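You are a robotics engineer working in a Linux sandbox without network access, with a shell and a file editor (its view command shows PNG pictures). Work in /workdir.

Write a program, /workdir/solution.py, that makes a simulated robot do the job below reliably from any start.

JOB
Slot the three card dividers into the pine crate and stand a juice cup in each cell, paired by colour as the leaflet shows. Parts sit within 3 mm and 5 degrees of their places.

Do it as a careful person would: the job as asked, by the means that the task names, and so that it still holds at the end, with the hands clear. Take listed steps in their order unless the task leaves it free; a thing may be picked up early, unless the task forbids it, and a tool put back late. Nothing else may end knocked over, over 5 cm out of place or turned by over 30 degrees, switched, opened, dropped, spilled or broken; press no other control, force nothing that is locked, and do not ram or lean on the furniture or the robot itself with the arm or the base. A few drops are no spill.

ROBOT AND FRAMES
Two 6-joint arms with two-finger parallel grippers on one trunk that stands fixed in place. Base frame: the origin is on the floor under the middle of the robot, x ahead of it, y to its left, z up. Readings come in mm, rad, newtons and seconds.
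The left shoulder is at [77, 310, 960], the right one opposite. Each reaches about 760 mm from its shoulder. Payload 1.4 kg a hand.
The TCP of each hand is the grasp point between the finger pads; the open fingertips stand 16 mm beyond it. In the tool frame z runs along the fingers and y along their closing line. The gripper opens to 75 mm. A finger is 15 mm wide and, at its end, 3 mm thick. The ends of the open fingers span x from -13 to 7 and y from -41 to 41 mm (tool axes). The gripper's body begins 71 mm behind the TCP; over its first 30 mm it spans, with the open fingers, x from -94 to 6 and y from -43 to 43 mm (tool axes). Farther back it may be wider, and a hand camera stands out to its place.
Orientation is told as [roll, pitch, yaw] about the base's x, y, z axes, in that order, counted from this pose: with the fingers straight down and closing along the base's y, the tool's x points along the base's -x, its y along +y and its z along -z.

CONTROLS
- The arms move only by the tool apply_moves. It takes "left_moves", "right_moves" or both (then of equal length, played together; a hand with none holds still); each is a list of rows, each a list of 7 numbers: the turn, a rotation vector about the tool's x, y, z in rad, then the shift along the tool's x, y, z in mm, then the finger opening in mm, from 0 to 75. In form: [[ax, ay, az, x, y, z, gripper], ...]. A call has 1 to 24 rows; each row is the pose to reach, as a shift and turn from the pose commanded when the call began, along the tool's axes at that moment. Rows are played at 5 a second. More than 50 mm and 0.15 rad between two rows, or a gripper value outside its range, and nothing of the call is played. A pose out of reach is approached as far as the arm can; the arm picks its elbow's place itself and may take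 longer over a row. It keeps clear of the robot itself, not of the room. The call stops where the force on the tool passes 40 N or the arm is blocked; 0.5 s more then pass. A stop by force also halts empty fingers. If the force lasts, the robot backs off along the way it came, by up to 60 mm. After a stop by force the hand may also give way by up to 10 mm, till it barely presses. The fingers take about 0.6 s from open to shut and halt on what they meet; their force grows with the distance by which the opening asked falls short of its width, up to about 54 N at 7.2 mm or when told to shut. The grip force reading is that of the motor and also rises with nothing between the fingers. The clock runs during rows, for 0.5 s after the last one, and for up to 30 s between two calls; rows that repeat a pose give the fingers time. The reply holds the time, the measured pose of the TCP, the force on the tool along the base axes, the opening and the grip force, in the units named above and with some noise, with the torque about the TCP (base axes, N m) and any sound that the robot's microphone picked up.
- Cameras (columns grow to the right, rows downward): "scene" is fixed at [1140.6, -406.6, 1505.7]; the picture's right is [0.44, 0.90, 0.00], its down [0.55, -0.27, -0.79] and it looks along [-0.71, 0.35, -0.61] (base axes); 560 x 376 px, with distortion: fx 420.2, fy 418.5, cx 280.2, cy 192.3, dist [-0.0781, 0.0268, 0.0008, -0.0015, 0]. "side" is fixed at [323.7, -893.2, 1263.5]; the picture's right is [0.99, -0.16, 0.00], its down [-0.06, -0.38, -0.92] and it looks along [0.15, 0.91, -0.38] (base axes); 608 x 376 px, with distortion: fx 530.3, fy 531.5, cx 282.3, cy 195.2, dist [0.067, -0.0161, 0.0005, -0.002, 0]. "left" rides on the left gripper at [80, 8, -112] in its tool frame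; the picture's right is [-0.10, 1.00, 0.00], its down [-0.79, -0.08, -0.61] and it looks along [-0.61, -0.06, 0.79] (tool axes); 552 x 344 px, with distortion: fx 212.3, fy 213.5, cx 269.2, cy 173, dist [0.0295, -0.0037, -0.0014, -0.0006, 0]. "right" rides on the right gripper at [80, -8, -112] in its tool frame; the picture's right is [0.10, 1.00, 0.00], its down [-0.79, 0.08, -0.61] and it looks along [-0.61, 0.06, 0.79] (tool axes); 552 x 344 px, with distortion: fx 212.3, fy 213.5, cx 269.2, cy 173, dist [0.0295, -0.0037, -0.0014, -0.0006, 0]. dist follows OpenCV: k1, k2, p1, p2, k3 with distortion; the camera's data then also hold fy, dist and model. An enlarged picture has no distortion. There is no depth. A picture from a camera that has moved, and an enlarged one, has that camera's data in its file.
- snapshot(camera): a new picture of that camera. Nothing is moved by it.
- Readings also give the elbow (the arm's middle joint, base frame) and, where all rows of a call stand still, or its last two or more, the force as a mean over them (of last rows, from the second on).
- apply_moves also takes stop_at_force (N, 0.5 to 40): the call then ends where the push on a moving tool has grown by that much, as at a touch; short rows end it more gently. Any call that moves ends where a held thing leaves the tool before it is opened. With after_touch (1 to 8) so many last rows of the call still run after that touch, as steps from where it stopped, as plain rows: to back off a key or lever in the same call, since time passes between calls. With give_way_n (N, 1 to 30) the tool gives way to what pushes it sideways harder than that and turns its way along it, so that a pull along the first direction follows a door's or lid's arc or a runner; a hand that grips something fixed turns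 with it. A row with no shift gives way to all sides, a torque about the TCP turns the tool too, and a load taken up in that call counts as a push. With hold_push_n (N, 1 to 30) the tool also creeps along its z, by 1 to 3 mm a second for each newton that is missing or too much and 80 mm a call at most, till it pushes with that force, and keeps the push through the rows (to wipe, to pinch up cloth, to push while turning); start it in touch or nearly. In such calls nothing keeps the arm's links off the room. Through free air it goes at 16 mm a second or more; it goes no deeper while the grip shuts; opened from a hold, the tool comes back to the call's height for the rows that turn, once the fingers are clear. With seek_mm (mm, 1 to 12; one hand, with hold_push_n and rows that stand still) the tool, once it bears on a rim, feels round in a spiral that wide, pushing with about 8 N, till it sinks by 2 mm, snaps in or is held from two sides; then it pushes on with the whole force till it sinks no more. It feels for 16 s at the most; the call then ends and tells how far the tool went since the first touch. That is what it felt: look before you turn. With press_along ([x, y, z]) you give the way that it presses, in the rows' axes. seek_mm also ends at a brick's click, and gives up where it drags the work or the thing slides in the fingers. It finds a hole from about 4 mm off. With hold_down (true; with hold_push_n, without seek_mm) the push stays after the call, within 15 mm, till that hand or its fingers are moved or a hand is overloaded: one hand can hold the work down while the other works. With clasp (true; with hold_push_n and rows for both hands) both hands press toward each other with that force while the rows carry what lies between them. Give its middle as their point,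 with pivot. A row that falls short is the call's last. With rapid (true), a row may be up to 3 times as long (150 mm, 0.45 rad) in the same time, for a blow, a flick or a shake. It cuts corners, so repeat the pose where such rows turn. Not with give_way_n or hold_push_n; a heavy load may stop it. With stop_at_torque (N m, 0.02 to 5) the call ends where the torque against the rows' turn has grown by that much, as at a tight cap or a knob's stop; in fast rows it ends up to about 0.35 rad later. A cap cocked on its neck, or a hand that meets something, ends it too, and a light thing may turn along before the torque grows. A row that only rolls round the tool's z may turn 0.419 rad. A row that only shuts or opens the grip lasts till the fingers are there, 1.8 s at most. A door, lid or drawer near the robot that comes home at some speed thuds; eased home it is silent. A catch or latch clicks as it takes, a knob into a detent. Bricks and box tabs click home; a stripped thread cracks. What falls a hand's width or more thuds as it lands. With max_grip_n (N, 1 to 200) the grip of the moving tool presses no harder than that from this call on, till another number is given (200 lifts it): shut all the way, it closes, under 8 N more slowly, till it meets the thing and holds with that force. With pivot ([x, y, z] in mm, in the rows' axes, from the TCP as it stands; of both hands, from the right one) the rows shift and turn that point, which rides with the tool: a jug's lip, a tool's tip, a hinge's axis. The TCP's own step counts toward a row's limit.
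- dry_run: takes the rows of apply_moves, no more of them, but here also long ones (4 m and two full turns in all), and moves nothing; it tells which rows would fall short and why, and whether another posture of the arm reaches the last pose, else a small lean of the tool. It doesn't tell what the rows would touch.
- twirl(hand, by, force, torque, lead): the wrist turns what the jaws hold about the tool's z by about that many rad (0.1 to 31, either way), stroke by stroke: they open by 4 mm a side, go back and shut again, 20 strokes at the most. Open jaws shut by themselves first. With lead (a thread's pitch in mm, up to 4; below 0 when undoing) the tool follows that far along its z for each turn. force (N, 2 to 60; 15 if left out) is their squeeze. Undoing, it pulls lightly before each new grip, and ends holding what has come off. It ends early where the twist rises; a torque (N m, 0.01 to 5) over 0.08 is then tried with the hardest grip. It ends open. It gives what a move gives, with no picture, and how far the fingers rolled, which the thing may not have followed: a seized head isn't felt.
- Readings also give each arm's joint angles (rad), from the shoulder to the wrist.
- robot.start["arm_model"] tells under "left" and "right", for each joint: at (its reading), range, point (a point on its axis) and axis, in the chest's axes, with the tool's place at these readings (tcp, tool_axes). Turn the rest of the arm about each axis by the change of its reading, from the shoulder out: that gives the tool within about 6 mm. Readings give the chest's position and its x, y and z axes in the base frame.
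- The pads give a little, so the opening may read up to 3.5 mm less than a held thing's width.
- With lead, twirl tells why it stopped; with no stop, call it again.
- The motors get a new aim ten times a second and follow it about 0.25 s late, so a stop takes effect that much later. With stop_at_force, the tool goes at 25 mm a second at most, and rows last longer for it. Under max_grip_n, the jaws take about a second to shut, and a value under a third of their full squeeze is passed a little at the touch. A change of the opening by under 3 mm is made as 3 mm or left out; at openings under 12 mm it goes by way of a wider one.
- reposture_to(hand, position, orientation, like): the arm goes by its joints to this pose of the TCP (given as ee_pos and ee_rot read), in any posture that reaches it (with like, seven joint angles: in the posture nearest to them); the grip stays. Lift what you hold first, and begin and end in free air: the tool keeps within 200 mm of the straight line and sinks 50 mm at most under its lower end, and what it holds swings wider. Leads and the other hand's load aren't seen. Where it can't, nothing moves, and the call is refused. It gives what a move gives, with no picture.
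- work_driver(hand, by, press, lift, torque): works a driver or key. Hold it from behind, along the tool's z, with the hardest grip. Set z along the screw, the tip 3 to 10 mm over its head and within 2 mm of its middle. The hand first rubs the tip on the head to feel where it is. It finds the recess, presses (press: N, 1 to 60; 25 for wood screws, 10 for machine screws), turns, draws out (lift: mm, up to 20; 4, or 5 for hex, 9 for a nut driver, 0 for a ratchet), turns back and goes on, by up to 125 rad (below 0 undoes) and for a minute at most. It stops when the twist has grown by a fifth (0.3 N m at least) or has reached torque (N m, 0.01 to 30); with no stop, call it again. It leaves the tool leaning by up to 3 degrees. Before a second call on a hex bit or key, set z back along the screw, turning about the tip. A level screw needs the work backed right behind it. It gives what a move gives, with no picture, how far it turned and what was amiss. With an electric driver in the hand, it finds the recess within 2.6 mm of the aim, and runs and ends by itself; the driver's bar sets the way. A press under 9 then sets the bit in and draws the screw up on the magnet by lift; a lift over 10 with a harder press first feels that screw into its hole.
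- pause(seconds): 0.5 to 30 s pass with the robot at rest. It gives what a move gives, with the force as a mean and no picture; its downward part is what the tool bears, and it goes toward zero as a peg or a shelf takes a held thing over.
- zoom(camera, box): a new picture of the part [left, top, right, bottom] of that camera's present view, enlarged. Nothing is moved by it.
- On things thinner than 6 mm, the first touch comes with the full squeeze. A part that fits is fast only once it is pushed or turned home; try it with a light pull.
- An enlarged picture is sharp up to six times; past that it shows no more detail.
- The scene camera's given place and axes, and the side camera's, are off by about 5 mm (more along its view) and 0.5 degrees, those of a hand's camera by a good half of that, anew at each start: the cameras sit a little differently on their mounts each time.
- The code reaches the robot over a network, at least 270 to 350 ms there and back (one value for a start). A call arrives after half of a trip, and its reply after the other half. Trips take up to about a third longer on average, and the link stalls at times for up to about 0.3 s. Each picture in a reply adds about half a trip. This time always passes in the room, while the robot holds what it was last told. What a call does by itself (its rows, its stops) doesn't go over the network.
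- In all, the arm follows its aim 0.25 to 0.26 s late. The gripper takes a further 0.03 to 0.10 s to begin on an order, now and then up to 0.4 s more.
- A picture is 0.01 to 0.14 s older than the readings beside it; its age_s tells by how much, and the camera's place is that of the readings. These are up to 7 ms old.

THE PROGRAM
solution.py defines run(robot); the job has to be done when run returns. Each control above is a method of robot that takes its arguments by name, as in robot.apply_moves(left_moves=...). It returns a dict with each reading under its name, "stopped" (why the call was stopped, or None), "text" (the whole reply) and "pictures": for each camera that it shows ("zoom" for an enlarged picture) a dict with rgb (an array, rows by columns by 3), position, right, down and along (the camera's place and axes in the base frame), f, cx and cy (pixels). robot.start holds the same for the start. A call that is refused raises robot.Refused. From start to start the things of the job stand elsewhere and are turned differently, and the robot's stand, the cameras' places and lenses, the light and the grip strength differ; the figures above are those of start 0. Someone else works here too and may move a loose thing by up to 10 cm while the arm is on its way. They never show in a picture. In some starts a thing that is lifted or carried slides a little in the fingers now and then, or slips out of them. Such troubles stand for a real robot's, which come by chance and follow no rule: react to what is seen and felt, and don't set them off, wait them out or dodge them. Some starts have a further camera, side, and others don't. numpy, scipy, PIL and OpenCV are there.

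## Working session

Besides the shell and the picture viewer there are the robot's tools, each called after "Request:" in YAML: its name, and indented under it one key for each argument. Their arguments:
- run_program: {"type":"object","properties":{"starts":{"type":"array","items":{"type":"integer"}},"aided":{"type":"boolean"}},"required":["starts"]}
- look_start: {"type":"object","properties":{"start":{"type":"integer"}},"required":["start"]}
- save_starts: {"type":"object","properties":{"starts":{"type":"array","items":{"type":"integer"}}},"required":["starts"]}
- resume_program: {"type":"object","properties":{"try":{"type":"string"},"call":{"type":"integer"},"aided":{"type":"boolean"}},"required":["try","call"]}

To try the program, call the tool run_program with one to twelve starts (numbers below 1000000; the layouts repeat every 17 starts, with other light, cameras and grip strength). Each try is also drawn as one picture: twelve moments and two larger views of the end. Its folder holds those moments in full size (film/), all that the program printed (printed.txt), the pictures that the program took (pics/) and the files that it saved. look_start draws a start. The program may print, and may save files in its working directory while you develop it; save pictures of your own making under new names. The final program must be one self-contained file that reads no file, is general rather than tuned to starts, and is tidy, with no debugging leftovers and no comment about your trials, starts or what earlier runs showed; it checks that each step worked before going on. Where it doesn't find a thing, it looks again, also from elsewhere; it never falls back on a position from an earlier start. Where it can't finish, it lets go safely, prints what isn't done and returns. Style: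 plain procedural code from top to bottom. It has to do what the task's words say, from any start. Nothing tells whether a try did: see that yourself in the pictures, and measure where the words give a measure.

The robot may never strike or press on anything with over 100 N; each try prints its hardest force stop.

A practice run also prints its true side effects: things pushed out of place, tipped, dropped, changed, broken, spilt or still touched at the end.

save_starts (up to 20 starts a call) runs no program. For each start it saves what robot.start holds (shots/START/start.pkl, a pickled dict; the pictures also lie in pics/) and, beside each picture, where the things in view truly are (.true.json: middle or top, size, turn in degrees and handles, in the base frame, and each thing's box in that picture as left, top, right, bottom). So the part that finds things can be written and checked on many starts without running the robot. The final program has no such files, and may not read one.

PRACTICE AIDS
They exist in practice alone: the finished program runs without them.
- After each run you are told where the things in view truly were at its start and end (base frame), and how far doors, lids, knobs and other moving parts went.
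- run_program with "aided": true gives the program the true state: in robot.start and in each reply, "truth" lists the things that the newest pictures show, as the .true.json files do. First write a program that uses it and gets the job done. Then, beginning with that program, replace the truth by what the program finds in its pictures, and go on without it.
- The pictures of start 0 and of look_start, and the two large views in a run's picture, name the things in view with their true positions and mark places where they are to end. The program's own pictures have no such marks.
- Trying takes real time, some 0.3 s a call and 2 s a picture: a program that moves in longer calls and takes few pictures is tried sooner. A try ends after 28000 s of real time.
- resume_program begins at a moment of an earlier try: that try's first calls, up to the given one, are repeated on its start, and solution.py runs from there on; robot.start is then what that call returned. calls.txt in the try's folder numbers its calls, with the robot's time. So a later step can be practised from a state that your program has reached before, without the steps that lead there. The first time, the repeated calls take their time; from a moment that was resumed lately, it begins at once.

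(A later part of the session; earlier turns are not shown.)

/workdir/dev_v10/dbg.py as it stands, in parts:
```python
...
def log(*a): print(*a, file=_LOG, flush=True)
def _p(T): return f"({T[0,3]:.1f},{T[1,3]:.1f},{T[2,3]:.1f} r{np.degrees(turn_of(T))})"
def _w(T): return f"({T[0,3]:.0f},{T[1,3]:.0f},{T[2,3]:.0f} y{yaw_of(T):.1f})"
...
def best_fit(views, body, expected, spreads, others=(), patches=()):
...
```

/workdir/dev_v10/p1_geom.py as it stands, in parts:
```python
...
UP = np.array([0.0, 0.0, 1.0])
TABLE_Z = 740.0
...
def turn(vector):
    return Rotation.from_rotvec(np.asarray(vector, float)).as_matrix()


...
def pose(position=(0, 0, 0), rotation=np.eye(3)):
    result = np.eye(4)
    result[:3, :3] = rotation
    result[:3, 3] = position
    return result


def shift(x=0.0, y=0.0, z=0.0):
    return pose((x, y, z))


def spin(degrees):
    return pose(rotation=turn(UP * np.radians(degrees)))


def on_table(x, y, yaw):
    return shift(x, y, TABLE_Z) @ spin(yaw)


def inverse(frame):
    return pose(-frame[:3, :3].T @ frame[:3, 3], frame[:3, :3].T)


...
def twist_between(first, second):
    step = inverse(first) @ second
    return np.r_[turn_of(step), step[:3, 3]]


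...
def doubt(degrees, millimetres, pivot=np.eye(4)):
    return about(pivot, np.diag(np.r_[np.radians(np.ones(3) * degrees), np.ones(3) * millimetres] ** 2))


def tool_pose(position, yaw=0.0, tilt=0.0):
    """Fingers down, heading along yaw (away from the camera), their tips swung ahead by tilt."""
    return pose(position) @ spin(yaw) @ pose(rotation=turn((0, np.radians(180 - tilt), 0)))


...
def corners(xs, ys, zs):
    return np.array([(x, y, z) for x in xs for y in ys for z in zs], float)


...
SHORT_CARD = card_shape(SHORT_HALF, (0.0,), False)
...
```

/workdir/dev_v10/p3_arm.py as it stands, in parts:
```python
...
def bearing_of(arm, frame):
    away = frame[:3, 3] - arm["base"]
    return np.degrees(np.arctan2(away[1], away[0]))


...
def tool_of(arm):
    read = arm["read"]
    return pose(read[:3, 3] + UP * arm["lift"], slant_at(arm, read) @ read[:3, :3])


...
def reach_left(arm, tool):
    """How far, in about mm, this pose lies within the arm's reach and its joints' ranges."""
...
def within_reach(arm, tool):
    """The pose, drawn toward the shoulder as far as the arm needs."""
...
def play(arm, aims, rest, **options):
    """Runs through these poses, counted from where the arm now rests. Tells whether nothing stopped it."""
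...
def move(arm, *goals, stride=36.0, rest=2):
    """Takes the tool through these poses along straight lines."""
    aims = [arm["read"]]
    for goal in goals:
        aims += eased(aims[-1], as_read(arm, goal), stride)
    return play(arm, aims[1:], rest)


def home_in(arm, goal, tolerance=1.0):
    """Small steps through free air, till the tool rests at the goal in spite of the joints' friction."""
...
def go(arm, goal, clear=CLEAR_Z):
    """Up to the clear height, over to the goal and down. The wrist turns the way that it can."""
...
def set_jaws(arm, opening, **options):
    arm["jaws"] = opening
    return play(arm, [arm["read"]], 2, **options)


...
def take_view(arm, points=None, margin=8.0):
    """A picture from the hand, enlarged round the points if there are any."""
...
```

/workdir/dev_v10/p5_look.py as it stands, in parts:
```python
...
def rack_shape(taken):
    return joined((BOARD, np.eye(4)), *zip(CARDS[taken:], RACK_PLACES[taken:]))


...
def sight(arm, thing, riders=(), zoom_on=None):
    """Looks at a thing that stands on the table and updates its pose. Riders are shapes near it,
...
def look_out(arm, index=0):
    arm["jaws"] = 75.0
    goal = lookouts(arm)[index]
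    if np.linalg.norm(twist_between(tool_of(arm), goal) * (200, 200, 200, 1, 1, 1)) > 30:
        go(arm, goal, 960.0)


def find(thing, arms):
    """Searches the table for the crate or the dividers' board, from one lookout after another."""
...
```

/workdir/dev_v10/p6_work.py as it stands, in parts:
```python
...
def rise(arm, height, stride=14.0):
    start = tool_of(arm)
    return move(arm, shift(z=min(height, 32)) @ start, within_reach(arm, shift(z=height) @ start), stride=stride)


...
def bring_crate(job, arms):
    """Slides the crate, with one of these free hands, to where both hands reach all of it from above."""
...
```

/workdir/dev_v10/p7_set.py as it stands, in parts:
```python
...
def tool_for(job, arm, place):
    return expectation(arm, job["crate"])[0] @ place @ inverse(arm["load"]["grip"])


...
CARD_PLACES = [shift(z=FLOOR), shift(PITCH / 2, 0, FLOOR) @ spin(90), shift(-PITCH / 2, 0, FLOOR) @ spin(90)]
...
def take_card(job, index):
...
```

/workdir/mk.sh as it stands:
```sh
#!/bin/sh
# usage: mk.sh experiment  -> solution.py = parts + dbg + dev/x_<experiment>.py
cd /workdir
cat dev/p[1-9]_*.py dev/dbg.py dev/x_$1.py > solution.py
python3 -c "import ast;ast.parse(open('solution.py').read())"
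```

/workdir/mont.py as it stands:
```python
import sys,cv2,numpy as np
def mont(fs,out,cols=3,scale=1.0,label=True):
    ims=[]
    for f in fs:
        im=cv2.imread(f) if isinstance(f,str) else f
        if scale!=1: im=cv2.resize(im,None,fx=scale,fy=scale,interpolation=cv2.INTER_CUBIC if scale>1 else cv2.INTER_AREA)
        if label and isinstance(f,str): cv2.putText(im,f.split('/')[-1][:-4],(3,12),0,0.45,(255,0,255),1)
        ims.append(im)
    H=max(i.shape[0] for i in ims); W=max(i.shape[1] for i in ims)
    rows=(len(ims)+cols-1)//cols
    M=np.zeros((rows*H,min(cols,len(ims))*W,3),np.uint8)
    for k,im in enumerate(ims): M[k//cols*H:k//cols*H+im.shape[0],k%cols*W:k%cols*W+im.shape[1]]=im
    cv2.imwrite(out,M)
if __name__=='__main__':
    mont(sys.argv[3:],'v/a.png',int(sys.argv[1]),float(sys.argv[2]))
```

View /workdir/v/a.png

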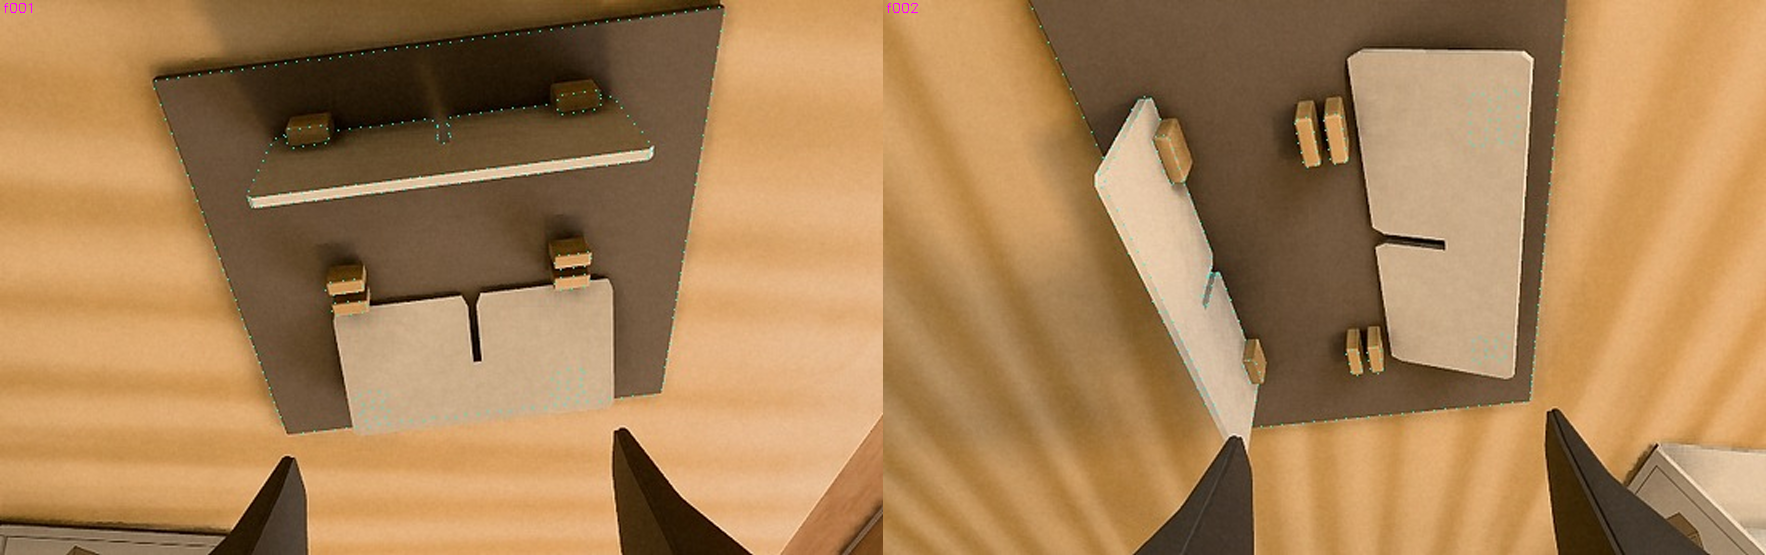

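```bash
cd /workdir && cat > dev/x_pinch9.py <<'EOF'

def tr():
    for th in _TRUTH.get('now', []):
        if 'short' in str(th): log('   ', th)
def do_job(job):
    global _KEEP
    _KEEP = True
    arm, rack = job["left"], job["rack"]
    rack["body"] = rack_shape(2)
    rack["pose"] = on_table(427, 517, -64)
    arm["jaws"] = 75.0
    place = shift(-4.4, 12, 7.4) @ pose(rotation=turn((np.radians(-68), 0, 0)))
    # tool z = +y card, tool x = -x card (camera toward board -x) 
    R = np.array([[-1, 0, 0], [0, 0, 1], [0, 1, 0.]]).T
    grip = pose((20, 1.5 - 16, 31), R)
    log('det', np.linalg.det(R), 'reach', reach_left(arm, rack["pose"] @ place @ grip), reach_left(arm, rack["pose"] @ place @ grip @ spin(180)))
    go(arm, rack["pose"] @ place @ grip @ shift(z=-90))
    for back in (35, 10):
        v = sight(arm, rack, [(SHORT_CARD, place)])
        fit = best_fit([v], SHORT_CARD, rack["pose"] @ place, [doubt(2, 3)], [(rack["body"], rack["pose"])])
        place = inverse(rack["pose"]) @ fit["pose"]
        log('place', _p(place))
        home_in(arm, rack["pose"] @ place @ grip @ shift(z=-back), 1.0)
    for k in range(8):
        before = tool_of(arm)
        move(arm, tool_of(arm) @ shift(z=2), rest=2)
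        log('step', twist_between(before, tool_of(arm))[3:], twist_between(rack["pose"] @ place @ grip, tool_of(arm))[3:], _TRUTH['last']['left_wrist_force'])
        if twist_between(rack["pose"] @ place @ grip, tool_of(arm))[5] > 0.5: break
    take_view(arm)
    set_jaws(arm, 0.0, max_grip_n=2)
    take_view(arm); tr()
    move(arm, shift(z=40) @ tool_of(arm), stride=8)
    log('opening', arm['opening'])
    take_view(arm); tr()
    set_jaws(arm, 0.0, max_grip_n=5)
    take_view(arm); tr()
    move(arm, shift(z=-38) @ tool_of(arm), stride=8)
    set_jaws(arm, 0.0, max_grip_n=200)
    log(_TRUTH['last']['text'])
    take_view(arm); tr()
    set_jaws(arm, 75.0)
    move(arm, shift(z=60) @ tool_of(arm), stride=8)
    take_view(arm); tr()
EOF
./mk.sh pinch9
```

```text
(no output)
```

Request:
resume_program:
  try: "010_start9"
  call: 140
  aided: true

```text
start 9: the program ran to its end; ended at 292 s after 36 calls; force stops 0; side effects: none; picture: runs/012_start9/film.png
truly, at the start (base frame, mm): pine cup crate middle [514.0, 232.0, 766.0], turned -74.0 degrees; long divider middle [479.0, 541.0, 777.0], turned -64.0 degrees; short divider middle [371.0, 489.0, 777.0], turned -64.0 degrees; short divider middle [425.0, 515.0, 777.0], turned -64.0 degrees; juice cup middle [586.0, -191.0, 790.0], turned -78.0 degrees; juice cup middle [483.0, -123.0, 790.0], turned -78.0 degrees; juice cup middle [670.0, -172.0, 790.0], turned -78.0 degrees; juice cup middle [567.0, -105.0, 790.0], turned -78.0 degrees; juice cup middle [502.0, -209.0, 790.0], turned -78.0 degrees; juice cup middle [651.0, -86.0, 790.0], turned -78.0 degrees; divider board middle [425.0, 515.0, 751.0], turned -64.0 degrees
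truly, at the end (base frame, mm): pine cup crate middle [351.0, 22.0, 766.0], turned -87.0 degrees; long divider middle [350.0, 21.0, 777.0], turned -87.0 degrees; short divider middle [373.0, 491.0, 777.0], turned -64.0 degrees; short divider middle [351.0, 7.0, 808.0], turned 4.0 degrees; juice cup middle [586.0, -191.0, 790.0], turned -78.0 degrees; juice cup middle [483.0, -124.0, 790.0], turned -78.0 degrees; juice cup middle [670.0, -172.0, 790.0], turned -78.0 degrees; juice cup middle [567.0, -105.0, 790.0], turned -78.0 degrees; juice cup middle [502.0, -210.0, 790.0], turned -78.0 degrees; juice cup middle [651.0, -86.0, 790.0], turned -78.0 degrees; divider board middle [427.0, 517.0, 751.0], turned -64.0 degrees; cup crate leaflet middle [781.0, 261.0, 873.0], turned -78.0 degrees; cup board middle [577.0, -148.0, 743.0], turned -78.0 degrees
```

```bash
cd /workdir && cat runs/012_start9/log.txt | cut -c1-900; ls runs/012_start9/pics; python3 mont.py 3 1.0 runs/012_start9/pics/*left.png
```

```text
det 1.0 reach 128.52271223091196 146.7911526554666
      f1 c5 m0.77 col0.09 n194 d[ 0.8 -2.1 -0.3][4.3 4.2 1. ]
    sight left dividers' board OK (429,518,740 y-64.3) tool(434,503,855 h-66 t21) slant[2.1 0.7 0. ] lift-1.4
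      f2 c5 m0.43 col0.00 n107 d[ 1.   0.  -0.3][ 0.9 -0.8  1.8]
place (-3.5,13.4,8.8 r[-67.   -0.1  -0.3])
    home c13 True miss[-0.1  0.1 -0.1  0.3  0.7 -0.3] reach127
      f3 c14 m0.73 col0.05 n175 d[ 0.2  0.3 -0.1][-1.9  0.3  1.6]
    sight left dividers' board OK (429,520,740 y-64.4) tool(456,511,804 h-65 t22) slant[ 1.8  0.9 -0. ] lift-3.0
      f4 c14 m0.40 col0.00 n80 d[ 0.1 -0.2  0.3][ 0.4 -1.3 -2.2]
place (-3.1,10.8,9.1 r[-66.9  -0.2   0.1])
    home c16 True miss[-0.  -0.   0.   0.4 -0.1 -0.1] reach127
step [ 0.9 -1.9  2.8] [ 0.5 -1.8 -7.1] [-2.2, -1.3, 1.8]
step [-0.1 -0.2  1.7] [ 0.4 -2.  -5.5] [-2.1, -1.0, 1.4]
step [0.2 0.5 1.6] [ 0.6 -1.4 -3.8] [-1.9, -1.8, 0.6]
step [-0.1 -0.3  2.3] [ 0.6 -1.7 -1.6] [-2.0, -1.3, 1.2]
step [0.3 0.9 1.1] [ 0.8 -0.9 -0.4] [-2.6, -1.4, 3.3]
step [0.5 0.7 0.6] [ 1.4 -0.1  0.2] [-3.5, -1.6, 6.4]
step [0.2 0.5 1.1] [1.6 0.4 1.3] [-4.7, -2.9, 11.0]
  jaws left 0.0 -> 0.0 c25 grip 0.1 F[-2.1  0.1  1.1]
    {'name': 'short divider', 'centre': [373.0, 491.0, 777.0], 'size': [133.0, 3.0, 62.0], 'yaw': -64.0, 'tilt': 0, 'foot_top_z': [746.0, 808.0]}
    {'name': 'short divider', 'centre': [351.0, 7.0, 808.0], 'size': [133.0, 3.0, 62.0], 'yaw': 4.0, 'tilt': 0, 'foot_top_z': [777.0, 839.0]}
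opening 0.0
    {'name': 'short divider', 'centre': [373.0, 491.0, 777.0], 'size': [133.0, 3.0, 62.0], 'yaw': -64.0, 'tilt': 0, 'foot_top_z': [746.0, 808.0]}
    {'name': 'short divider', 'centre': [351.0, 7.0, 808.0], 'size': [133.0, 3.0, 62.0], 'yaw': 4.0, 'tilt': 0, 'foot_top_z': [777.0, 839.0]}
  jaws left 0.0 -> 0.0 c29 grip 0.1 F[ 0.6  0.3 -2.2]
    {'name': 'short divider', 'centre': [373.0, 491.0, 777.0], 'size': [133.0, 3.0, 62.0], 'yaw': -64.0, 'tilt': 0, 'foot_top_z': [746.0, 808.0]}
    {'name': 'short divider', 'centre': [351.0, 7.0, 808.0], 'size': [133.0, 3.0, 62.0], 'yaw': 4.0, 'tilt': 0, 'foot_top_z': [777.0, 839.0]}
  jaws left 0.0 -> 0.0 c32 grip 0.1 F[0.1 0.6 2. ]
time: 285.4
left_ee_pos: [467.0, 522.0, 776.8]
left_ee_rot: [0.421, -0.023, -1.117]
left_wrist_force: [0.1, 0.6, 2.0]
left_mean force: [-0.19, -0.3, 1.38]
left_moment: [0.03, 0.06, -0.01]
left_opening: 0.0
left_grip_force: 0.1
left_joint angles: [-0.405, 0.656, 0.0, 1.906, 0.161, 1.571, -1.517]
left_elbow: [226.1, 371.1, 1169.1]
right_ee_pos: [250.2, -234.9, 977.1]
right_ee_rot: [0.021, -0.474, 1.128]
right_wrist_force: [-1.2, 0.4, -1.8]
right_mean force: [-0.51, 0.84, -1.08]
right_moment: [-0.04, -0.01, -0.01]
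right_opening: 75.0
right_grip_force: 0.0
right_joint angles: [0.169, -0.436, 0.0, 2.178, 1.129, 1.175, -0.909]
right_elbow: [-30.0, -315.0, 1199.1]
left joints allow a turn about the tool's z of: [0.524, -3.665]
chest position: [-0.0, 0.0, 960.0]
chest axes: [[1.0, 0.0, 0.0], [0.0, 1.0, 0.0], [0.0, 0.0, 1.0]]
    {'name': 'short divider', 'centre': [373.0, 491.0, 777.0], 'size': [133.0, 3.0, 62.0], 'yaw': -64.0, 'tilt': 0, 'foot_top_z': [746.0, 808.0]}
    {'name': 'short divider', 'centre': [351.0, 7.0, 808.0], 'size': [133.0, 3.0, 62.0], 'yaw': 4.0, 'tilt': 0, 'foot_top_z': [777.0, 839.0]}
  jaws left 75.0 -> 74.9 c34 grip 0.0 F[ 0.  -0.9  4.9]
    {'name': 'short divider', 'centre': [373.0, 491.0, 777.0], 'size': [133.0, 3.0, 62.0], 'yaw': -64.0, 'tilt': 0, 'foot_top_z': [746.0, 808.0]}
    {'name': 'short divider', 'centre': [351.0, 7.0, 808.0], 'size': [133.0, 3.0, 62.0], 'yaw': 4.0, 'tilt': 0, 'foot_top_z': [777.0, 839.0]}
end t=75 calls 36 fits 4
173_left.json
173_left.png
174_right.json
174_right.png
178_zoom.json
178_zoom.png
188_zoom.json
188_zoom.png
199_left.json
199_left.png
201_left.json
201_left.png
203_left.json
203_left.png
205_left.json
205_left.png
209_left.json
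209_left.png
212_left.json
212_left.png
```

View /workdir/v/a.png

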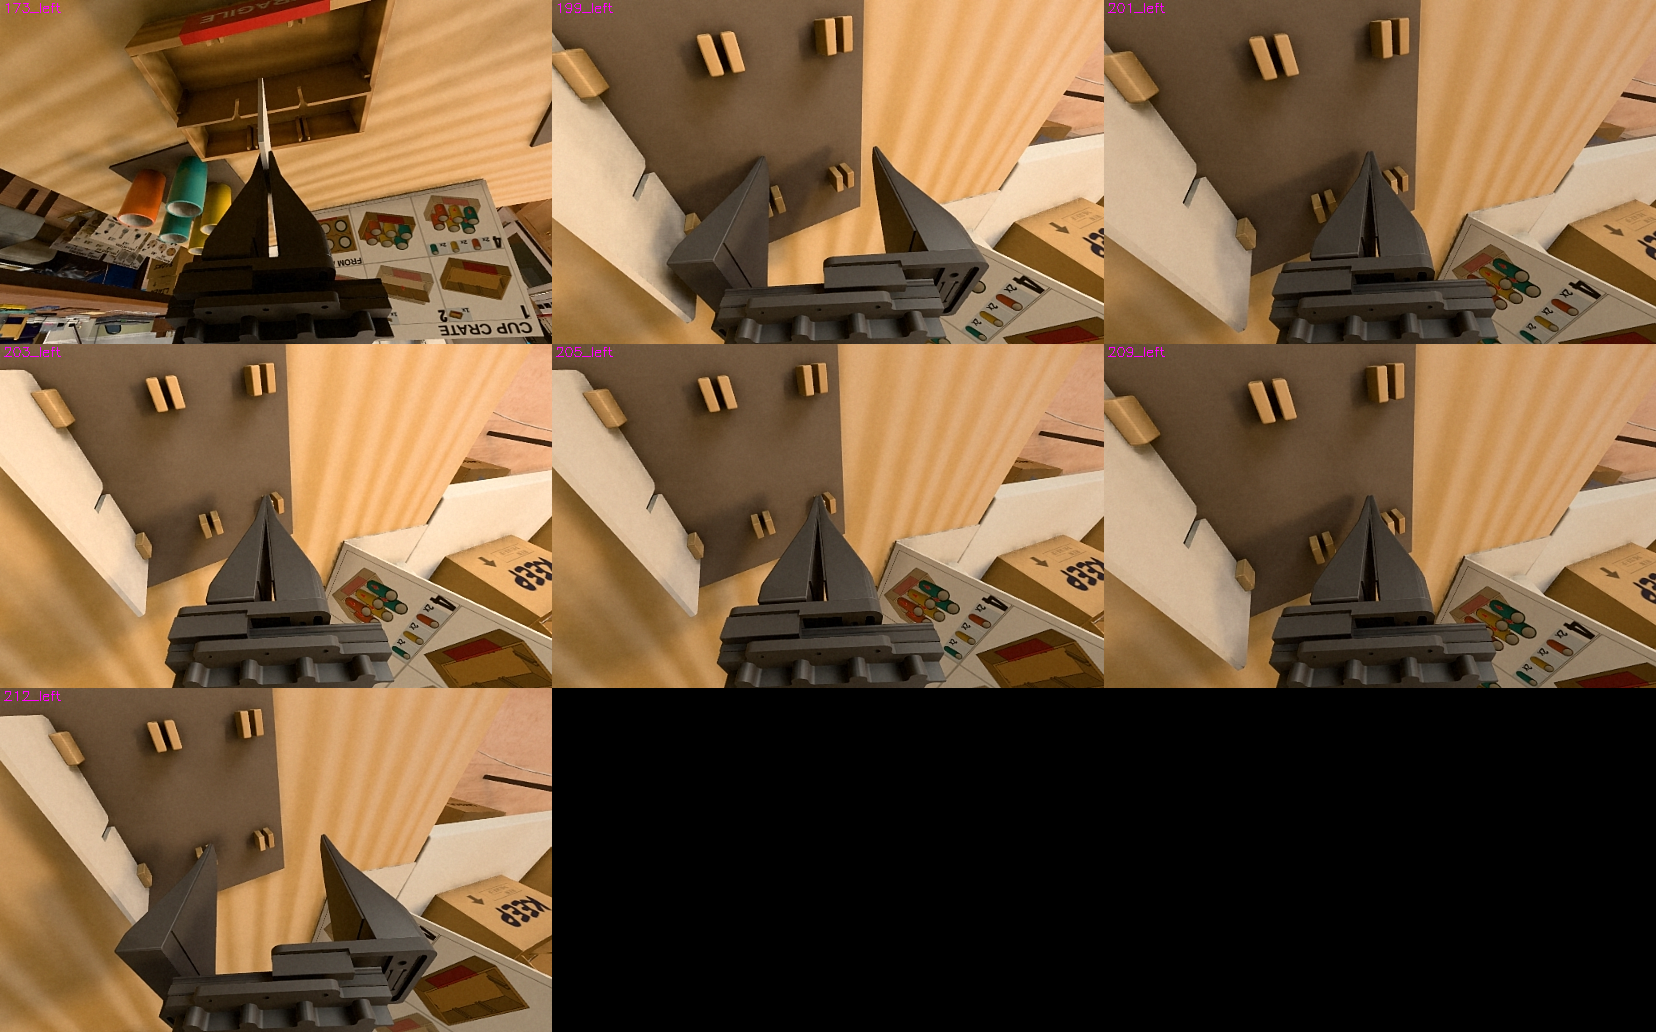

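```bash
cd /workdir && cat > dev/x_drops.py <<'EOF'

import zlib
def _strip(v): return {k: x for k, x in v.items() if k not in ('log', 'edges', 'colours')}
def do_job(job):
    arm, rack, crate = job["left"], job["rack"], job["crate"]
    seed = zlib.crc32(str(arm["robot"].start["left_ee_pos"]).encode())
    rng = np.random.default_rng(seed)
    last = int(rng.integers(3))
    log('cwd', os.getcwd(), 'last', last)
    left, right = job["left"], job["right"]
    look_out(left); look_out(right)
    find(crate, (left, right)); find(rack, (left,))
    bring_crate(job, (left, right)); look_out(right)
    if "left" not in crate["seen"]: find(crate, (left,))
    kinds = list(rng.permutation(['table', 'crate']))
    for k in range(last + 1):
        take_card(job, k)
        kind = 'board' if k == last else kinds[k]
        if kind == 'board':
            rise(arm, rng.uniform(10, 70))
        else:
            tool = tool_for(job, arm, shift(z=90) @ CARD_PLACES[k])
            if kind == 'table':
                tool = pose((rng.uniform(260, 330), rng.uniform(230, 300), 900), tool_of(arm)[:3, :3])
            go(arm, tool, 900)
        at = tool_of(arm) @ arm["load"]["grip"]
        arm["jaws"] = 8.0; play(arm, [arm["read"]], 5); arm["load"] = None
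        arm["jaws"] = 75.0
        views = []
        spot = np.r_[at[:2, 3], TABLE_Z]
        for swing in (-45, 0, 45):
            heading = bearing_of(arm, at) + swing
            tool = within_reach(arm, tool_pose(spot + UP * 230 - spin(heading)[:3, 0] * 50, heading, 5))
            go(arm, tool, 960)
            v = take_view(arm, spot + corners(np.linspace(-150, 150, 7), np.linspace(-150, 150, 7), (0,)))
            views.append(_strip(v))
        truth = _TRUTH['now']
        log('DROP', k, kind, _w(at), [t for t in truth if 'divider' in t['name']])
        pickle.dump(dict(views=views, at=at, k=k, kind=kind, truth=truth, rack=rack["pose"], crate=crate["pose"]), open(f'drop{k}.pkl', 'wb'))
EOF
./mk.sh drops
```

```text
(no output)
```

Request:
run_program:
  starts: [0,1,2,3,4,5,6,7,8,10,13,16]
  aided: true

```text
start 0: the program ran to its end; ended at 158 s after 81 calls; force stops 0; side effects: none; picture: runs/013_start0/film.png
truly, at the start (base frame, mm): pine cup crate middle [556.0, 158.0, 766.0], turned -100.0 degrees; long divider middle [521.0, 455.0, 777.0], turned -70.0 degrees; short divider middle [408.0, 414.0, 777.0], turned -70.0 degrees; short divider middle [464.0, 435.0, 777.0], turned -70.0 degrees; juice cup middle [543.0, -272.0, 790.0], turned -90.0 degrees; juice cup middle [458.0, -184.0, 790.0], turned -90.0 degrees; juice cup middle [629.0, -272.0, 790.0], turned -90.0 degrees; juice cup middle [544.0, -184.0, 790.0], turned -90.0 degrees; juice cup middle [457.0, -272.0, 790.0], turned -90.0 degrees; juice cup middle [630.0, -184.0, 790.0], turned -90.0 degrees; divider board middle [464.0, 435.0, 751.0], turned -70.0 degrees
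truly, at the end (base frame, mm): pine cup crate middle [353.0, -2.0, 766.0], turned -90.0 degrees; long divider middle [230.0, 228.0, 741.0], turned -69.0 degrees; short divider middle [414.0, 416.0, 777.0], turned -70.0 degrees; short divider middle [500.0, 447.0, 763.0], turned -70.0 degrees; juice cup middle [543.0, -272.0, 790.0], turned -90.0 degrees; juice cup middle [458.0, -184.0, 790.0], turned -90.0 degrees; juice cup middle [629.0, -272.0, 790.0], turned -90.0 degrees; juice cup middle [544.0, -184.0, 790.0], turned -90.0 degrees; juice cup middle [457.0, -272.0, 790.0], turned -90.0 degrees; juice cup middle [630.0, -184.0, 790.0], turned -90.0 degrees; divider board middle [470.0, 437.0, 751.0], turned -70.0 degrees; cup board middle [544.0, -228.0, 743.0], turned -90.0 degrees

start 1: the program ran to its end; ended at 157 s after 82 calls; force stops 0; side effects: none; picture: runs/013_start1/film.png
truly, at the start (base frame, mm): pine cup crate middle [526.0, 204.0, 766.0], turned -62.0 degrees; long divider middle [473.0, 473.0, 777.0], turned -72.0 degrees; short divider middle [359.0, 436.0, 777.0], turned -72.0 degrees; short divider middle [416.0, 454.0, 777.0], turned -72.0 degrees; juice cup middle [577.0, -231.0, 790.0], turned -87.0 degrees; juice cup middle [487.0, -148.0, 790.0], turned -87.0 degrees; juice cup middle [663.0, -227.0, 790.0], turned -87.0 degrees; juice cup middle [573.0, -143.0, 790.0], turned -87.0 degrees; juice cup middle [491.0, -235.0, 790.0], turned -87.0 degrees; juice cup middle [659.0, -139.0, 790.0], turned -87.0 degrees; divider board middle [416.0, 454.0, 751.0], turned -72.0 degrees
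truly, at the end (base frame, mm): pine cup crate middle [350.0, 10.0, 766.0], turned -89.0 degrees; long divider middle [279.0, 249.0, 741.0], turned -72.0 degrees; short divider middle [364.0, 438.0, 777.0], turned -72.0 degrees; short divider middle [395.0, 448.0, 767.0], turned -72.0 degrees; juice cup middle [577.0, -231.0, 790.0], turned -87.0 degrees; juice cup middle [487.0, -148.0, 790.0], turned -87.0 degrees; juice cup middle [663.0, -227.0, 790.0], turned -87.0 degrees; juice cup middle [573.0, -143.0, 790.0], turned -87.0 degrees; juice cup middle [491.0, -235.0, 790.0], turned -87.0 degrees; juice cup middle [659.0, -139.0, 790.0], turned -87.0 degrees; divider board middle [423.0, 456.0, 751.0], turned -72.0 degrees; cup crate leaflet middle [759.0, 223.0, 873.0], turned -79.0 degrees; cup board middle [575.0, -187.0, 743.0], turned -87.0 degrees

start 2: the program ran to its end; ended at 311 s after 157 calls; force stops 0; side effects: none; picture: runs/013_start2/film.png
truly, at the start (base frame, mm): pine cup crate middle [544.0, -25.0, 766.0], turned -106.0 degrees; long divider middle [638.0, 305.0, 777.0], turned -107.0 degrees; short divider middle [524.0, 340.0, 777.0], turned -107.0 degrees; short divider middle [581.0, 323.0, 777.0], turned -107.0 degrees; juice cup middle [460.0, -432.0, 790.0], turned -109.0 degrees; juice cup middle [407.0, -321.0, 790.0], turned -109.0 degrees; juice cup middle [542.0, -460.0, 790.0], turned -109.0 degrees; juice cup middle [489.0, -349.0, 790.0], turned -109.0 degrees; juice cup middle [379.0, -404.0, 790.0], turned -109.0 degrees; juice cup middle [570.0, -377.0, 790.0], turned -109.0 degrees; divider board middle [581.0, 323.0, 751.0], turned -107.0 degrees; cup board middle [474.0, -391.0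, 743.0], turned -109.0 degrees
truly, at the end (base frame, mm): pine cup crate middle [346.0, -16.0, 766.0], turned -88.0 degrees; long divider middle [290.0, 252.0, 741.0], turned -107.0 degrees; short divider middle [553.0, 307.0, 763.0], turned -107.0 degrees; short divider middle [326.0, -46.0, 803.0], turned -178.0 degrees; juice cup middle [460.0, -432.0, 790.0], turned -109.0 degrees; juice cup middle [407.0, -321.0, 790.0], turned -109.0 degrees; juice cup middle [542.0, -460.0, 790.0], turned -109.0 degrees; juice cup middle [489.0, -349.0, 790.0], turned -109.0 degrees; juice cup middle [379.0, -404.0, 790.0], turned -109.0 degrees; juice cup middle [570.0, -377.0, 790.0], turned -109.0 degrees; divider board middle [580.0, 299.0, 751.0], turned -107.0 degrees; cup board middle [474.0, -391.0, 743.0], turned -109.0 degrees

start 3: the program ran to its end; ended at 105 s after 53 calls; force stops 0; side effects: none; picture: runs/013_start3/film.png
truly, at the start (base frame, mm): pine cup crate middle [512.0, 209.0, 766.0], turned -50.0 degrees; long divider middle [447.0, 532.0, 777.0], turned -68.0 degrees; short divider middle [336.0, 487.0, 777.0], turned -68.0 degrees; short divider middle [392.0, 510.0, 777.0], turned -68.0 degrees; juice cup middle [587.0, -208.0, 790.0], turned -82.0 degrees; juice cup middle [490.0, -132.0, 790.0], turned -82.0 degrees; juice cup middle [673.0, -196.0, 790.0], turned -82.0 degrees; juice cup middle [575.0, -121.0, 790.0], turned -82.0 degrees; juice cup middle [502.0, -219.0, 790.0], turned -82.0 degrees; juice cup middle [661.0, -109.0, 790.0], turned -82.0 degrees; divider board middle [392.0, 510.0, 751.0], turned -68.0 degrees
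truly, at the end (base frame, mm): pine cup crate middle [358.0, 14.0, 766.0], turned -85.0 degrees; long divider middle [480.0, 546.0, 753.0], turned -68.0 degrees; short divider middle [338.0, 488.0, 777.0], turned -68.0 degrees; short divider middle [394.0, 511.0, 777.0], turned -68.0 degrees; juice cup middle [587.0, -208.0, 790.0], turned -82.0 degrees; juice cup middle [490.0, -132.0, 790.0], turned -82.0 degrees; juice cup middle [673.0, -196.0, 790.0], turned -82.0 degrees; juice cup middle [575.0, -121.0, 790.0], turned -82.0 degrees; juice cup middle [502.0, -220.0, 790.0], turned -82.0 degrees; juice cup middle [660.0, -109.0, 790.0], turned -82.0 degrees; divider board middle [393.0, 511.0, 751.0], turned -68.0 degrees; cup crate leaflet middle [752.0, 238.0, 873.0], turned -77.0 degrees; cup board middle [581.0, -164.0, 743.0], turned -82.0 degrees

start 4: the program ran to its end; ended at 223 s after 118 calls; force stops 0; side effects: none; picture: runs/013_start4/film.png
truly, at the start (base frame, mm): pine cup crate middle [526.0, -94.0, 766.0], turned -93.0 degrees; long divider middle [653.0, 186.0, 777.0], turned -103.0 degrees; short divider middle [536.0, 213.0, 777.0], turned -103.0 degrees; short divider middle [594.0, 199.0, 777.0], turned -103.0 degrees; juice cup middle [416.0, -473.0, 790.0], turned -107.0 degrees; juice cup middle [360.0, -363.0, 790.0], turned -107.0 degrees; juice cup middle [498.0, -498.0, 790.0], turned -107.0 degrees; juice cup middle [442.0, -389.0, 790.0], turned -107.0 degrees; juice cup middle [334.0, -447.0, 790.0], turned -107.0 degrees; juice cup middle [525.0, -414.0, 790.0], turned -107.0 degrees; cup board middle [429.0, -431.0, 743.0], turned -107.0 degrees; divider board middle [594.0, 199.0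, 751.0], turned -103.0 degrees
truly, at the end (base frame, mm): pine cup crate middle [349.0, 5.0, 766.0], turned -92.0 degrees; long divider middle [317.0, 14.0, 779.0], turned 89.0 degrees; short divider middle [427.0, 277.0, 777.0], turned -101.0 degrees; short divider middle [485.0, 260.0, 777.0], turned -101.0 degrees; juice cup middle [416.0, -473.0, 790.0], turned -107.0 degrees; juice cup middle [360.0, -363.0, 790.0], turned -107.0 degrees; juice cup middle [498.0, -498.0, 790.0], turned -107.0 degrees; juice cup middle [442.0, -389.0, 790.0], turned -107.0 degrees; juice cup middle [334.0, -447.0, 790.0], turned -107.0 degrees; juice cup middle [525.0, -414.0, 790.0], turned -107.0 degrees; divider board middle [485.0, 259.0, 751.0], turned -101.0 degrees; cup board middle [429.0, -431.0, 743.0], turned -107.0 degrees

start 5: the program ran to its end; ended at 209 s after 107 calls; force stops 0; side effects: none; picture: runs/013_start5/film.png
truly, at the start (base frame, mm): pine cup crate middle [591.0, -4.0, 766.0], turned -99.0 degrees; long divider middle [636.0, 316.0, 777.0], turned -106.0 degrees; short divider middle [520.0, 349.0, 777.0], turned -106.0 degrees; short divider middle [578.0, 333.0, 777.0], turned -106.0 degrees; juice cup middle [461.0, -391.0, 790.0], turned -105.0 degrees; juice cup middle [401.0, -283.0, 790.0], turned -105.0 degrees; juice cup middle [544.0, -414.0, 790.0], turned -105.0 degrees; juice cup middle [484.0, -306.0, 790.0], turned -105.0 degrees; juice cup middle [378.0, -368.0, 790.0], turned -105.0 degrees; juice cup middle [567.0, -329.0, 790.0], turned -105.0 degrees; divider board middle [578.0, 333.0, 751.0], turned -106.0 degrees; cup board middle [472.0, -349.0, 743.0], turned -105.0 degrees
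truly, at the end (base frame, mm): pine cup crate middle [349.0, -19.0, 766.0], turned -92.0 degrees; long divider middle [303.0, 292.0, 771.0], turned -104.0 degrees; short divider middle [414.0, 351.0, 777.0], turned -104.0 degrees; short divider middle [475.0, 350.0, 786.0], turned -103.0 degrees; juice cup middle [461.0, -391.0, 790.0], turned -105.0 degrees; juice cup middle [401.0, -283.0, 790.0], turned -105.0 degrees; juice cup middle [544.0, -414.0, 790.0], turned -105.0 degrees; juice cup middle [484.0, -306.0, 790.0], turned -105.0 degrees; juice cup middle [378.0, -368.0, 790.0], turned -105.0 degrees; juice cup middle [567.0, -329.0, 790.0], turned -105.0 degrees; divider board middle [473.0, 342.0, 751.0], turned -104.0 degrees; cup board middle [472.0, -349.0, 743.0], turned -105.0 degrees

start 6: the program ran to its end; ended at 300 s after 164 calls; force stops 0; side effects: none; picture: runs/013_start6/film.png
truly, at the start (base frame, mm): pine cup crate middle [577.0, -134.0, 766.0], turned -101.0 degrees; long divider middle [633.0, 231.0, 777.0], turned -93.0 degrees; short divider middle [513.0, 236.0, 777.0], turned -93.0 degrees; short divider middle [573.0, 233.0, 777.0], turned -93.0 degrees; juice cup middle [449.0, -458.0, 790.0], turned -106.0 degrees; juice cup middle [391.0, -349.0, 790.0], turned -106.0 degrees; juice cup middle [531.0, -482.0, 790.0], turned -106.0 degrees; juice cup middle [473.0, -373.0, 790.0], turned -106.0 degrees; juice cup middle [366.0, -434.0, 790.0], turned -106.0 degrees; juice cup middle [556.0, -397.0, 790.0], turned -106.0 degrees; cup board middle [461.0, -415.0, 743.0], turned -106.0 degrees
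truly, at the end (base frame, mm): pine cup crate middle [349.0, 3.0, 766.0], turned -88.0 degrees; long divider middle [367.0, 6.0, 800.0], turned -88.0 degrees; short divider middle [513.0, 254.0, 777.0], turned -92.0 degrees; short divider middle [249.0, 225.0, 741.0], turned -92.0 degrees; juice cup middle [449.0, -458.0, 790.0], turned -106.0 degrees; juice cup middle [391.0, -349.0, 790.0], turned -106.0 degrees; juice cup middle [531.0, -482.0, 790.0], turned -106.0 degrees; juice cup middle [473.0, -373.0, 790.0], turned -106.0 degrees; juice cup middle [366.0, -434.0, 790.0], turned -106.0 degrees; juice cup middle [556.0, -397.0, 790.0], turned -106.0 degrees; divider board middle [573.0, 251.0, 751.0], turned -92.0 degrees; cup board middle [461.0, -415.0, 743.0], turned -106.0 degrees; cup crate leaflet middle [790.0, -65.0, 873.0], turned -97.0 degrees

start 7: the program ran to its end; ended at 217 s after 108 calls; force stops 0; side effects: none; picture: runs/013_start7/film.png
truly, at the start (base frame, mm): pine cup crate middle [536.0, -57.0, 766.0], turned -85.0 degrees; long divider middle [590.0, 317.0, 777.0], turned -93.0 degrees; short divider middle [470.0, 324.0, 777.0], turned -93.0 degrees; short divider middle [530.0, 320.0, 777.0], turned -93.0 degrees; juice cup middle [485.0, -378.0, 790.0], turned -109.0 degrees; juice cup middle [431.0, -267.0, 790.0], turned -109.0 degrees; juice cup middle [566.0, -406.0, 790.0], turned -109.0 degrees; juice cup middle [513.0, -295.0, 790.0], turned -109.0 degrees; juice cup middle [403.0, -351.0, 790.0], turned -109.0 degrees; juice cup middle [594.0, -322.0, 790.0], turned -109.0 degrees; divider board middle [530.0, 320.0, 751.0], turned -93.0 degrees; cup board middle [499.0, -337.0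, 743.0], turned -109.0 degrees
truly, at the end (base frame, mm): pine cup crate middle [345.0, 6.0, 766.0], turned -87.0 degrees; long divider middle [327.0, 8.0, 800.0], turned 93.0 degrees; short divider middle [426.0, 321.0, 777.0], turned -93.0 degrees; short divider middle [459.0, 324.0, 767.0], turned -93.0 degrees; juice cup middle [485.0, -378.0, 790.0], turned -109.0 degrees; juice cup middle [431.0, -267.0, 790.0], turned -109.0 degrees; juice cup middle [566.0, -406.0, 790.0], turned -109.0 degrees; juice cup middle [513.0, -295.0, 790.0], turned -109.0 degrees; juice cup middle [403.0, -351.0, 790.0], turned -109.0 degrees; juice cup middle [594.0, -322.0, 790.0], turned -109.0 degrees; divider board middle [488.0, 318.0, 751.0], turned -93.0 degrees; cup board middle [499.0, -337.0, 743.0], turned -109.0 degrees

start 8: the program ran to its end; ended at 200 s after 99 calls; force stops 0; side effects: none; picture: runs/013_start8/film.png
truly, at the start (base frame, mm): pine cup crate middle [544.0, 6.0, 766.0], turned -72.0 degrees; long divider middle [597.0, 314.0, 777.0], turned -106.0 degrees; short divider middle [481.0, 346.0, 777.0], turned -106.0 degrees; short divider middle [539.0, 330.0, 777.0], turned -106.0 degrees; juice cup middle [489.0, -357.0, 790.0], turned -101.0 degrees; juice cup middle [422.0, -254.0, 790.0], turned -101.0 degrees; juice cup middle [573.0, -374.0, 790.0], turned -101.0 degrees; juice cup middle [507.0, -271.0, 790.0], turned -101.0 degrees; juice cup middle [405.0, -340.0, 790.0], turned -101.0 degrees; juice cup middle [591.0, -288.0, 790.0], turned -101.0 degrees; divider board middle [539.0, 330.0, 751.0], turned -106.0 degrees; cup board middle [498.0, -314.0, 743.0], turned -101.0 degrees
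truly, at the end (base frame, mm): pine cup crate middle [352.0, 2.0, 766.0], turned -88.0 degrees; long divider middle [340.0, 2.0, 776.0], turned 92.0 degrees; short divider middle [442.0, 341.0, 777.0], turned -106.0 degrees; short divider middle [500.0, 326.0, 777.0], turned -106.0 degrees; juice cup middle [489.0, -357.0, 790.0], turned -101.0 degrees; juice cup middle [422.0, -254.0, 790.0], turned -101.0 degrees; juice cup middle [573.0, -374.0, 790.0], turned -101.0 degrees; juice cup middle [507.0, -271.0, 790.0], turned -101.0 degrees; juice cup middle [405.0, -340.0, 790.0], turned -101.0 degrees; juice cup middle [591.0, -288.0, 790.0], turned -101.0 degrees; divider board middle [500.0, 326.0, 751.0], turned -106.0 degrees; cup board middle [498.0, -314.0, 743.0], turned -101.0 degrees

start 10: the program ran to its end; ended at 172 s after 81 calls; force stops 0; side effects: none; picture: runs/013_start10/film.png
truly, at the start (base frame, mm): pine cup crate middle [537.0, 145.0, 766.0], turned -72.0 degrees; long divider middle [479.0, 514.0, 777.0], turned -74.0 degrees; short divider middle [363.0, 482.0, 777.0], turned -74.0 degrees; short divider middle [421.0, 498.0, 777.0], turned -74.0 degrees; juice cup middle [547.0, -200.0, 790.0], turned -89.0 degrees; juice cup middle [460.0, -114.0, 790.0], turned -89.0 degrees; juice cup middle [633.0, -199.0, 790.0], turned -89.0 degrees; juice cup middle [546.0, -112.0, 790.0], turned -89.0 degrees; juice cup middle [461.0, -202.0, 790.0], turned -89.0 degrees; juice cup middle [632.0, -111.0, 790.0], turned -89.0 degrees; divider board middle [421.0, 498.0, 751.0], turned -74.0 degrees
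truly, at the end (base frame, mm): pine cup crate middle [351.0, 9.0, 766.0], turned -83.0 degrees; long divider middle [386.0, 14.0, 763.0], turned 97.0 degrees; short divider middle [364.0, 482.0, 777.0], turned -75.0 degrees; short divider middle [423.0, 507.0, 786.0], turned -71.0 degrees; juice cup middle [546.0, -215.0, 790.0], turned -83.0 degrees; juice cup middle [450.0, -138.0, 790.0], turned -83.0 degrees; juice cup middle [631.0, -205.0, 790.0], turned -83.0 degrees; juice cup middle [535.0, -127.0, 790.0], turned -83.0 degrees; juice cup middle [460.0, -225.0, 790.0], turned -83.0 degrees; juice cup middle [620.0, -117.0, 790.0], turned -83.0 degrees; divider board middle [422.0, 498.0, 751.0], turned -75.0 degrees; cup crate leaflet middle [741.0, 268.0, 873.0], turned -78.0 degrees; cup board middle [540.0, -172.0, 743.0], turned -83.0 degrees

start 13: the program ran to its end; ended at 227 s after 119 calls; force stops 0; side effects: none; picture: runs/013_start13/film.png
truly, at the start (base frame, mm): pine cup crate middle [552.0, 188.0, 766.0], turned -86.0 degrees; long divider middle [516.0, 471.0, 777.0], turned -90.0 degrees; short divider middle [396.0, 471.0, 777.0], turned -90.0 degrees; short divider middle [456.0, 471.0, 777.0], turned -90.0 degrees; juice cup middle [553.0, -266.0, 790.0], turned -79.0 degrees; juice cup middle [452.0, -196.0, 790.0], turned -79.0 degrees; juice cup middle [638.0, -250.0, 790.0], turned -79.0 degrees; juice cup middle [537.0, -180.0, 790.0], turned -79.0 degrees; juice cup middle [469.0, -283.0, 790.0], turned -79.0 degrees; juice cup middle [621.0, -164.0, 790.0], turned -79.0 degrees; divider board middle [456.0, 471.0, 751.0], turned -90.0 degrees; cup board middle [545.0, -223.0, 743.0], turned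 -79.0 degrees
truly, at the end (base frame, mm): pine cup crate middle [352.0, 13.0, 766.0], turned -85.0 degrees; long divider middle [327.0, 293.0, 771.0], turned -90.0 degrees; short divider middle [398.0, 471.0, 777.0], turned -90.0 degrees; short divider middle [353.0, -23.0, 799.0], turned -173.0 degrees; juice cup middle [553.0, -266.0, 790.0], turned -79.0 degrees; juice cup middle [452.0, -196.0, 790.0], turned -79.0 degrees; juice cup middle [638.0, -250.0, 790.0], turned -79.0 degrees; juice cup middle [537.0, -180.0, 790.0], turned -79.0 degrees; juice cup middle [469.0, -283.0, 790.0], turned -79.0 degrees; juice cup middle [621.0, -164.0, 790.0], turned -79.0 degrees; divider board middle [458.0, 471.0, 751.0], turned -90.0 degrees; cup board middle [545.0, -223.0, 743.0], turned -79.0 degrees

start 16: the program ran to its end; ended at 153 s after 81 calls; force stops 0; side effects: none; picture: runs/013_start16/film.png
truly, at the start (base frame, mm): pine cup crate middle [561.0, -102.0, 766.0], turned -75.0 degrees; long divider middle [670.0, 279.0, 777.0], turned -81.0 degrees; short divider middle [551.0, 260.0, 777.0], turned -81.0 degrees; short divider middle [610.0, 269.0, 777.0], turned -81.0 degrees; juice cup middle [449.0, -448.0, 790.0], turned -104.0 degrees; juice cup middle [388.0, -341.0, 790.0], turned -104.0 degrees; juice cup middle [532.0, -469.0, 790.0], turned -104.0 degrees; juice cup middle [471.0, -363.0, 790.0], turned -104.0 degrees; juice cup middle [366.0, -427.0, 790.0], turned -104.0 degrees; juice cup middle [554.0, -384.0, 790.0], turned -104.0 degrees; cup board middle [460.0, -405.0, 743.0], turned -104.0 degrees
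truly, at the end (base frame, mm): pine cup crate middle [348.0, -17.0, 766.0], turned -89.0 degrees; long divider middle [537.0, 290.0, 777.0], turned -80.0 degrees; short divider middle [436.0, 274.0, 777.0], turned -80.0 degrees; short divider middle [495.0, 281.0, 777.0], turned -80.0 degrees; juice cup middle [449.0, -448.0, 790.0], turned -104.0 degrees; juice cup middle [388.0, -341.0, 790.0], turned -104.0 degrees; juice cup middle [532.0, -469.0, 790.0], turned -104.0 degrees; juice cup middle [471.0, -363.0, 790.0], turned -104.0 degrees; juice cup middle [366.0, -427.0, 790.0], turned -104.0 degrees; juice cup middle [554.0, -384.0, 790.0], turned -104.0 degrees; divider board middle [495.0, 281.0, 751.0], turned -80.0 degrees; cup board middle [460.0, -405.0, 743.0], turned -104.0 degrees
```

```bash
cd /workdir && cat > dev/l_drop.py <<'EOF'
from tools import *
fs=sorted(glob.glob('/workdir/runs/013_*/drop*.pkl'),key=lambda s:(int(s.split('start')[1].split('/')[0]),s))
for kind in ('board','table','crate'):
    ims=[]
    for f in fs:
        d=pickle.load(open(f,'rb'))
        if d['kind']!=kind: continue
        tag=f.split('start')[1].replace('/drop','.')[:-4]
        ts=[t for t in d['truth'] if 'divider' in t['name'] and 'board' not in t['name']]
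        t=min(ts,key=lambda t:np.hypot(t['centre'][0]-d['at'][0,3],t['centre'][1]-d['at'][1,3])+(0 if (t['size'][0]>150)==(d['k']==0) else 999)+(50 if t['tilt']==0 and t['centre'][2]==777 else 0))
        print(kind,tag,'foot z %.0f'%d['at'][2,3],t['centre'],t['yaw'],t['tilt'],t['foot_top_z'],'moved',(np.array(t['centre'][:2])-d['at'][:2,3]).round())
        im=d['views'][0]['rgb'][:,:,::-1].copy(); cv2.putText(im,tag,(5,25),0,0.9,(255,0,255),2); ims.append(im)
    mont(ims,f'/workdir/v/{kind}.png',4,0.8)
EOF
cd dev && python3 l_drop.py; cd ..; grep -l STOP runs/013*/log.txt
```

```text
board 0.1 foot z 817 [500.0, 447.0, 763.0] -70.0 90 [762.0, 765.0] moved [30. 13.]
board 1.1 foot z 802 [395.0, 448.0, 767.0] -72.0 83 [761.0, 772.0] moved [-28. -20.]
board 2.2 foot z 828 [553.0, 307.0, 763.0] -107.0 90 [762.0, 765.0] moved [33. -8.]
board 3.0 foot z 825 [480.0, 546.0, 753.0] -68.0 112 [740.0, 766.0] moved [32. 11.]
board 4.1 foot z 798 [485.0, 260.0, 777.0] -101.0 0 [746.0, 808.0] moved [1. 5.]
board 5.1 foot z 826 [475.0, 350.0, 786.0] -103.0 8 [746.0, 826.0] moved [1. 4.]
board 6.2 foot z 834 [513.0, 254.0, 777.0] -92.0 1 [746.0, 808.0] moved [-0.  1.]
board 7.1 foot z 844 [459.0, 324.0, 767.0] -93.0 83 [761.0, 772.0] moved [-32.   9.]
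board 8.1 foot z 800 [500.0, 326.0, 777.0] -106.0 1 [746.0, 808.0] moved [1. 1.]
board 10.1 foot z 845 [423.0, 507.0, 786.0] -71.0 8 [746.0, 826.0] moved [-1. 15.]
board 13.2 foot z 811 [398.0, 471.0, 777.0] -90.0 1 [746.0, 808.0] moved [0. 2.]
board 16.0 foot z 843 [537.0, 290.0, 777.0] -80.0 0 [746.0, 808.0] moved [ 3. -5.]
table 0.0 foot z 844 [230.0, 228.0, 741.0] -69.0 90 [740.0, 743.0] moved [-31. -11.]
table 1.0 foot z 845 [279.0, 249.0, 741.0] -72.0 90 [740.0, 743.0] moved [-34. -11.]
table 2.0 foot z 846 [290.0, 252.0, 741.0] -107.0 90 [740.0, 743.0] moved [-27.   6.]
table 5.0 foot z 844 [303.0, 292.0, 771.0] -104.0 1 [740.0, 802.0] moved [-0. -8.]
table 6.1 foot z 845 [249.0, 225.0, 741.0] -92.0 90 [740.0, 743.0] moved [-35.   5.]
table 13.0 foot z 846 [327.0, 293.0, 771.0] -90.0 0 [740.0, 802.0] moved [3. 4.]
crate 2.1 foot z 838 [326.0, -46.0, 803.0] -178.0 28 [745.0, 862.0] moved [11.  6.]
crate 4.0 foot z 836 [317.0, 14.0, 779.0] 89.0 76 [746.0, 812.0] moved [-32.   4.]
crate 6.0 foot z 837 [367.0, 6.0, 800.0] -88.0 14 [746.0, 854.0] moved [ 1. -3.]
crate 7.0 foot z 837 [327.0, 8.0, 800.0] 93.0 14 [746.0, 854.0] moved [-5. -4.]
crate 8.0 foot z 836 [340.0, 2.0, 776.0] 92.0 16 [746.0, 807.0] moved [-9.  2.]
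crate 10.0 foot z 837 [386.0, 14.0, 763.0] 97.0 120 [746.0, 779.0] moved [34. -4.]
crate 13.1 foot z 838 [353.0, -23.0, 799.0] -173.0 22 [745.0, 853.0] moved [4. 8.]
```

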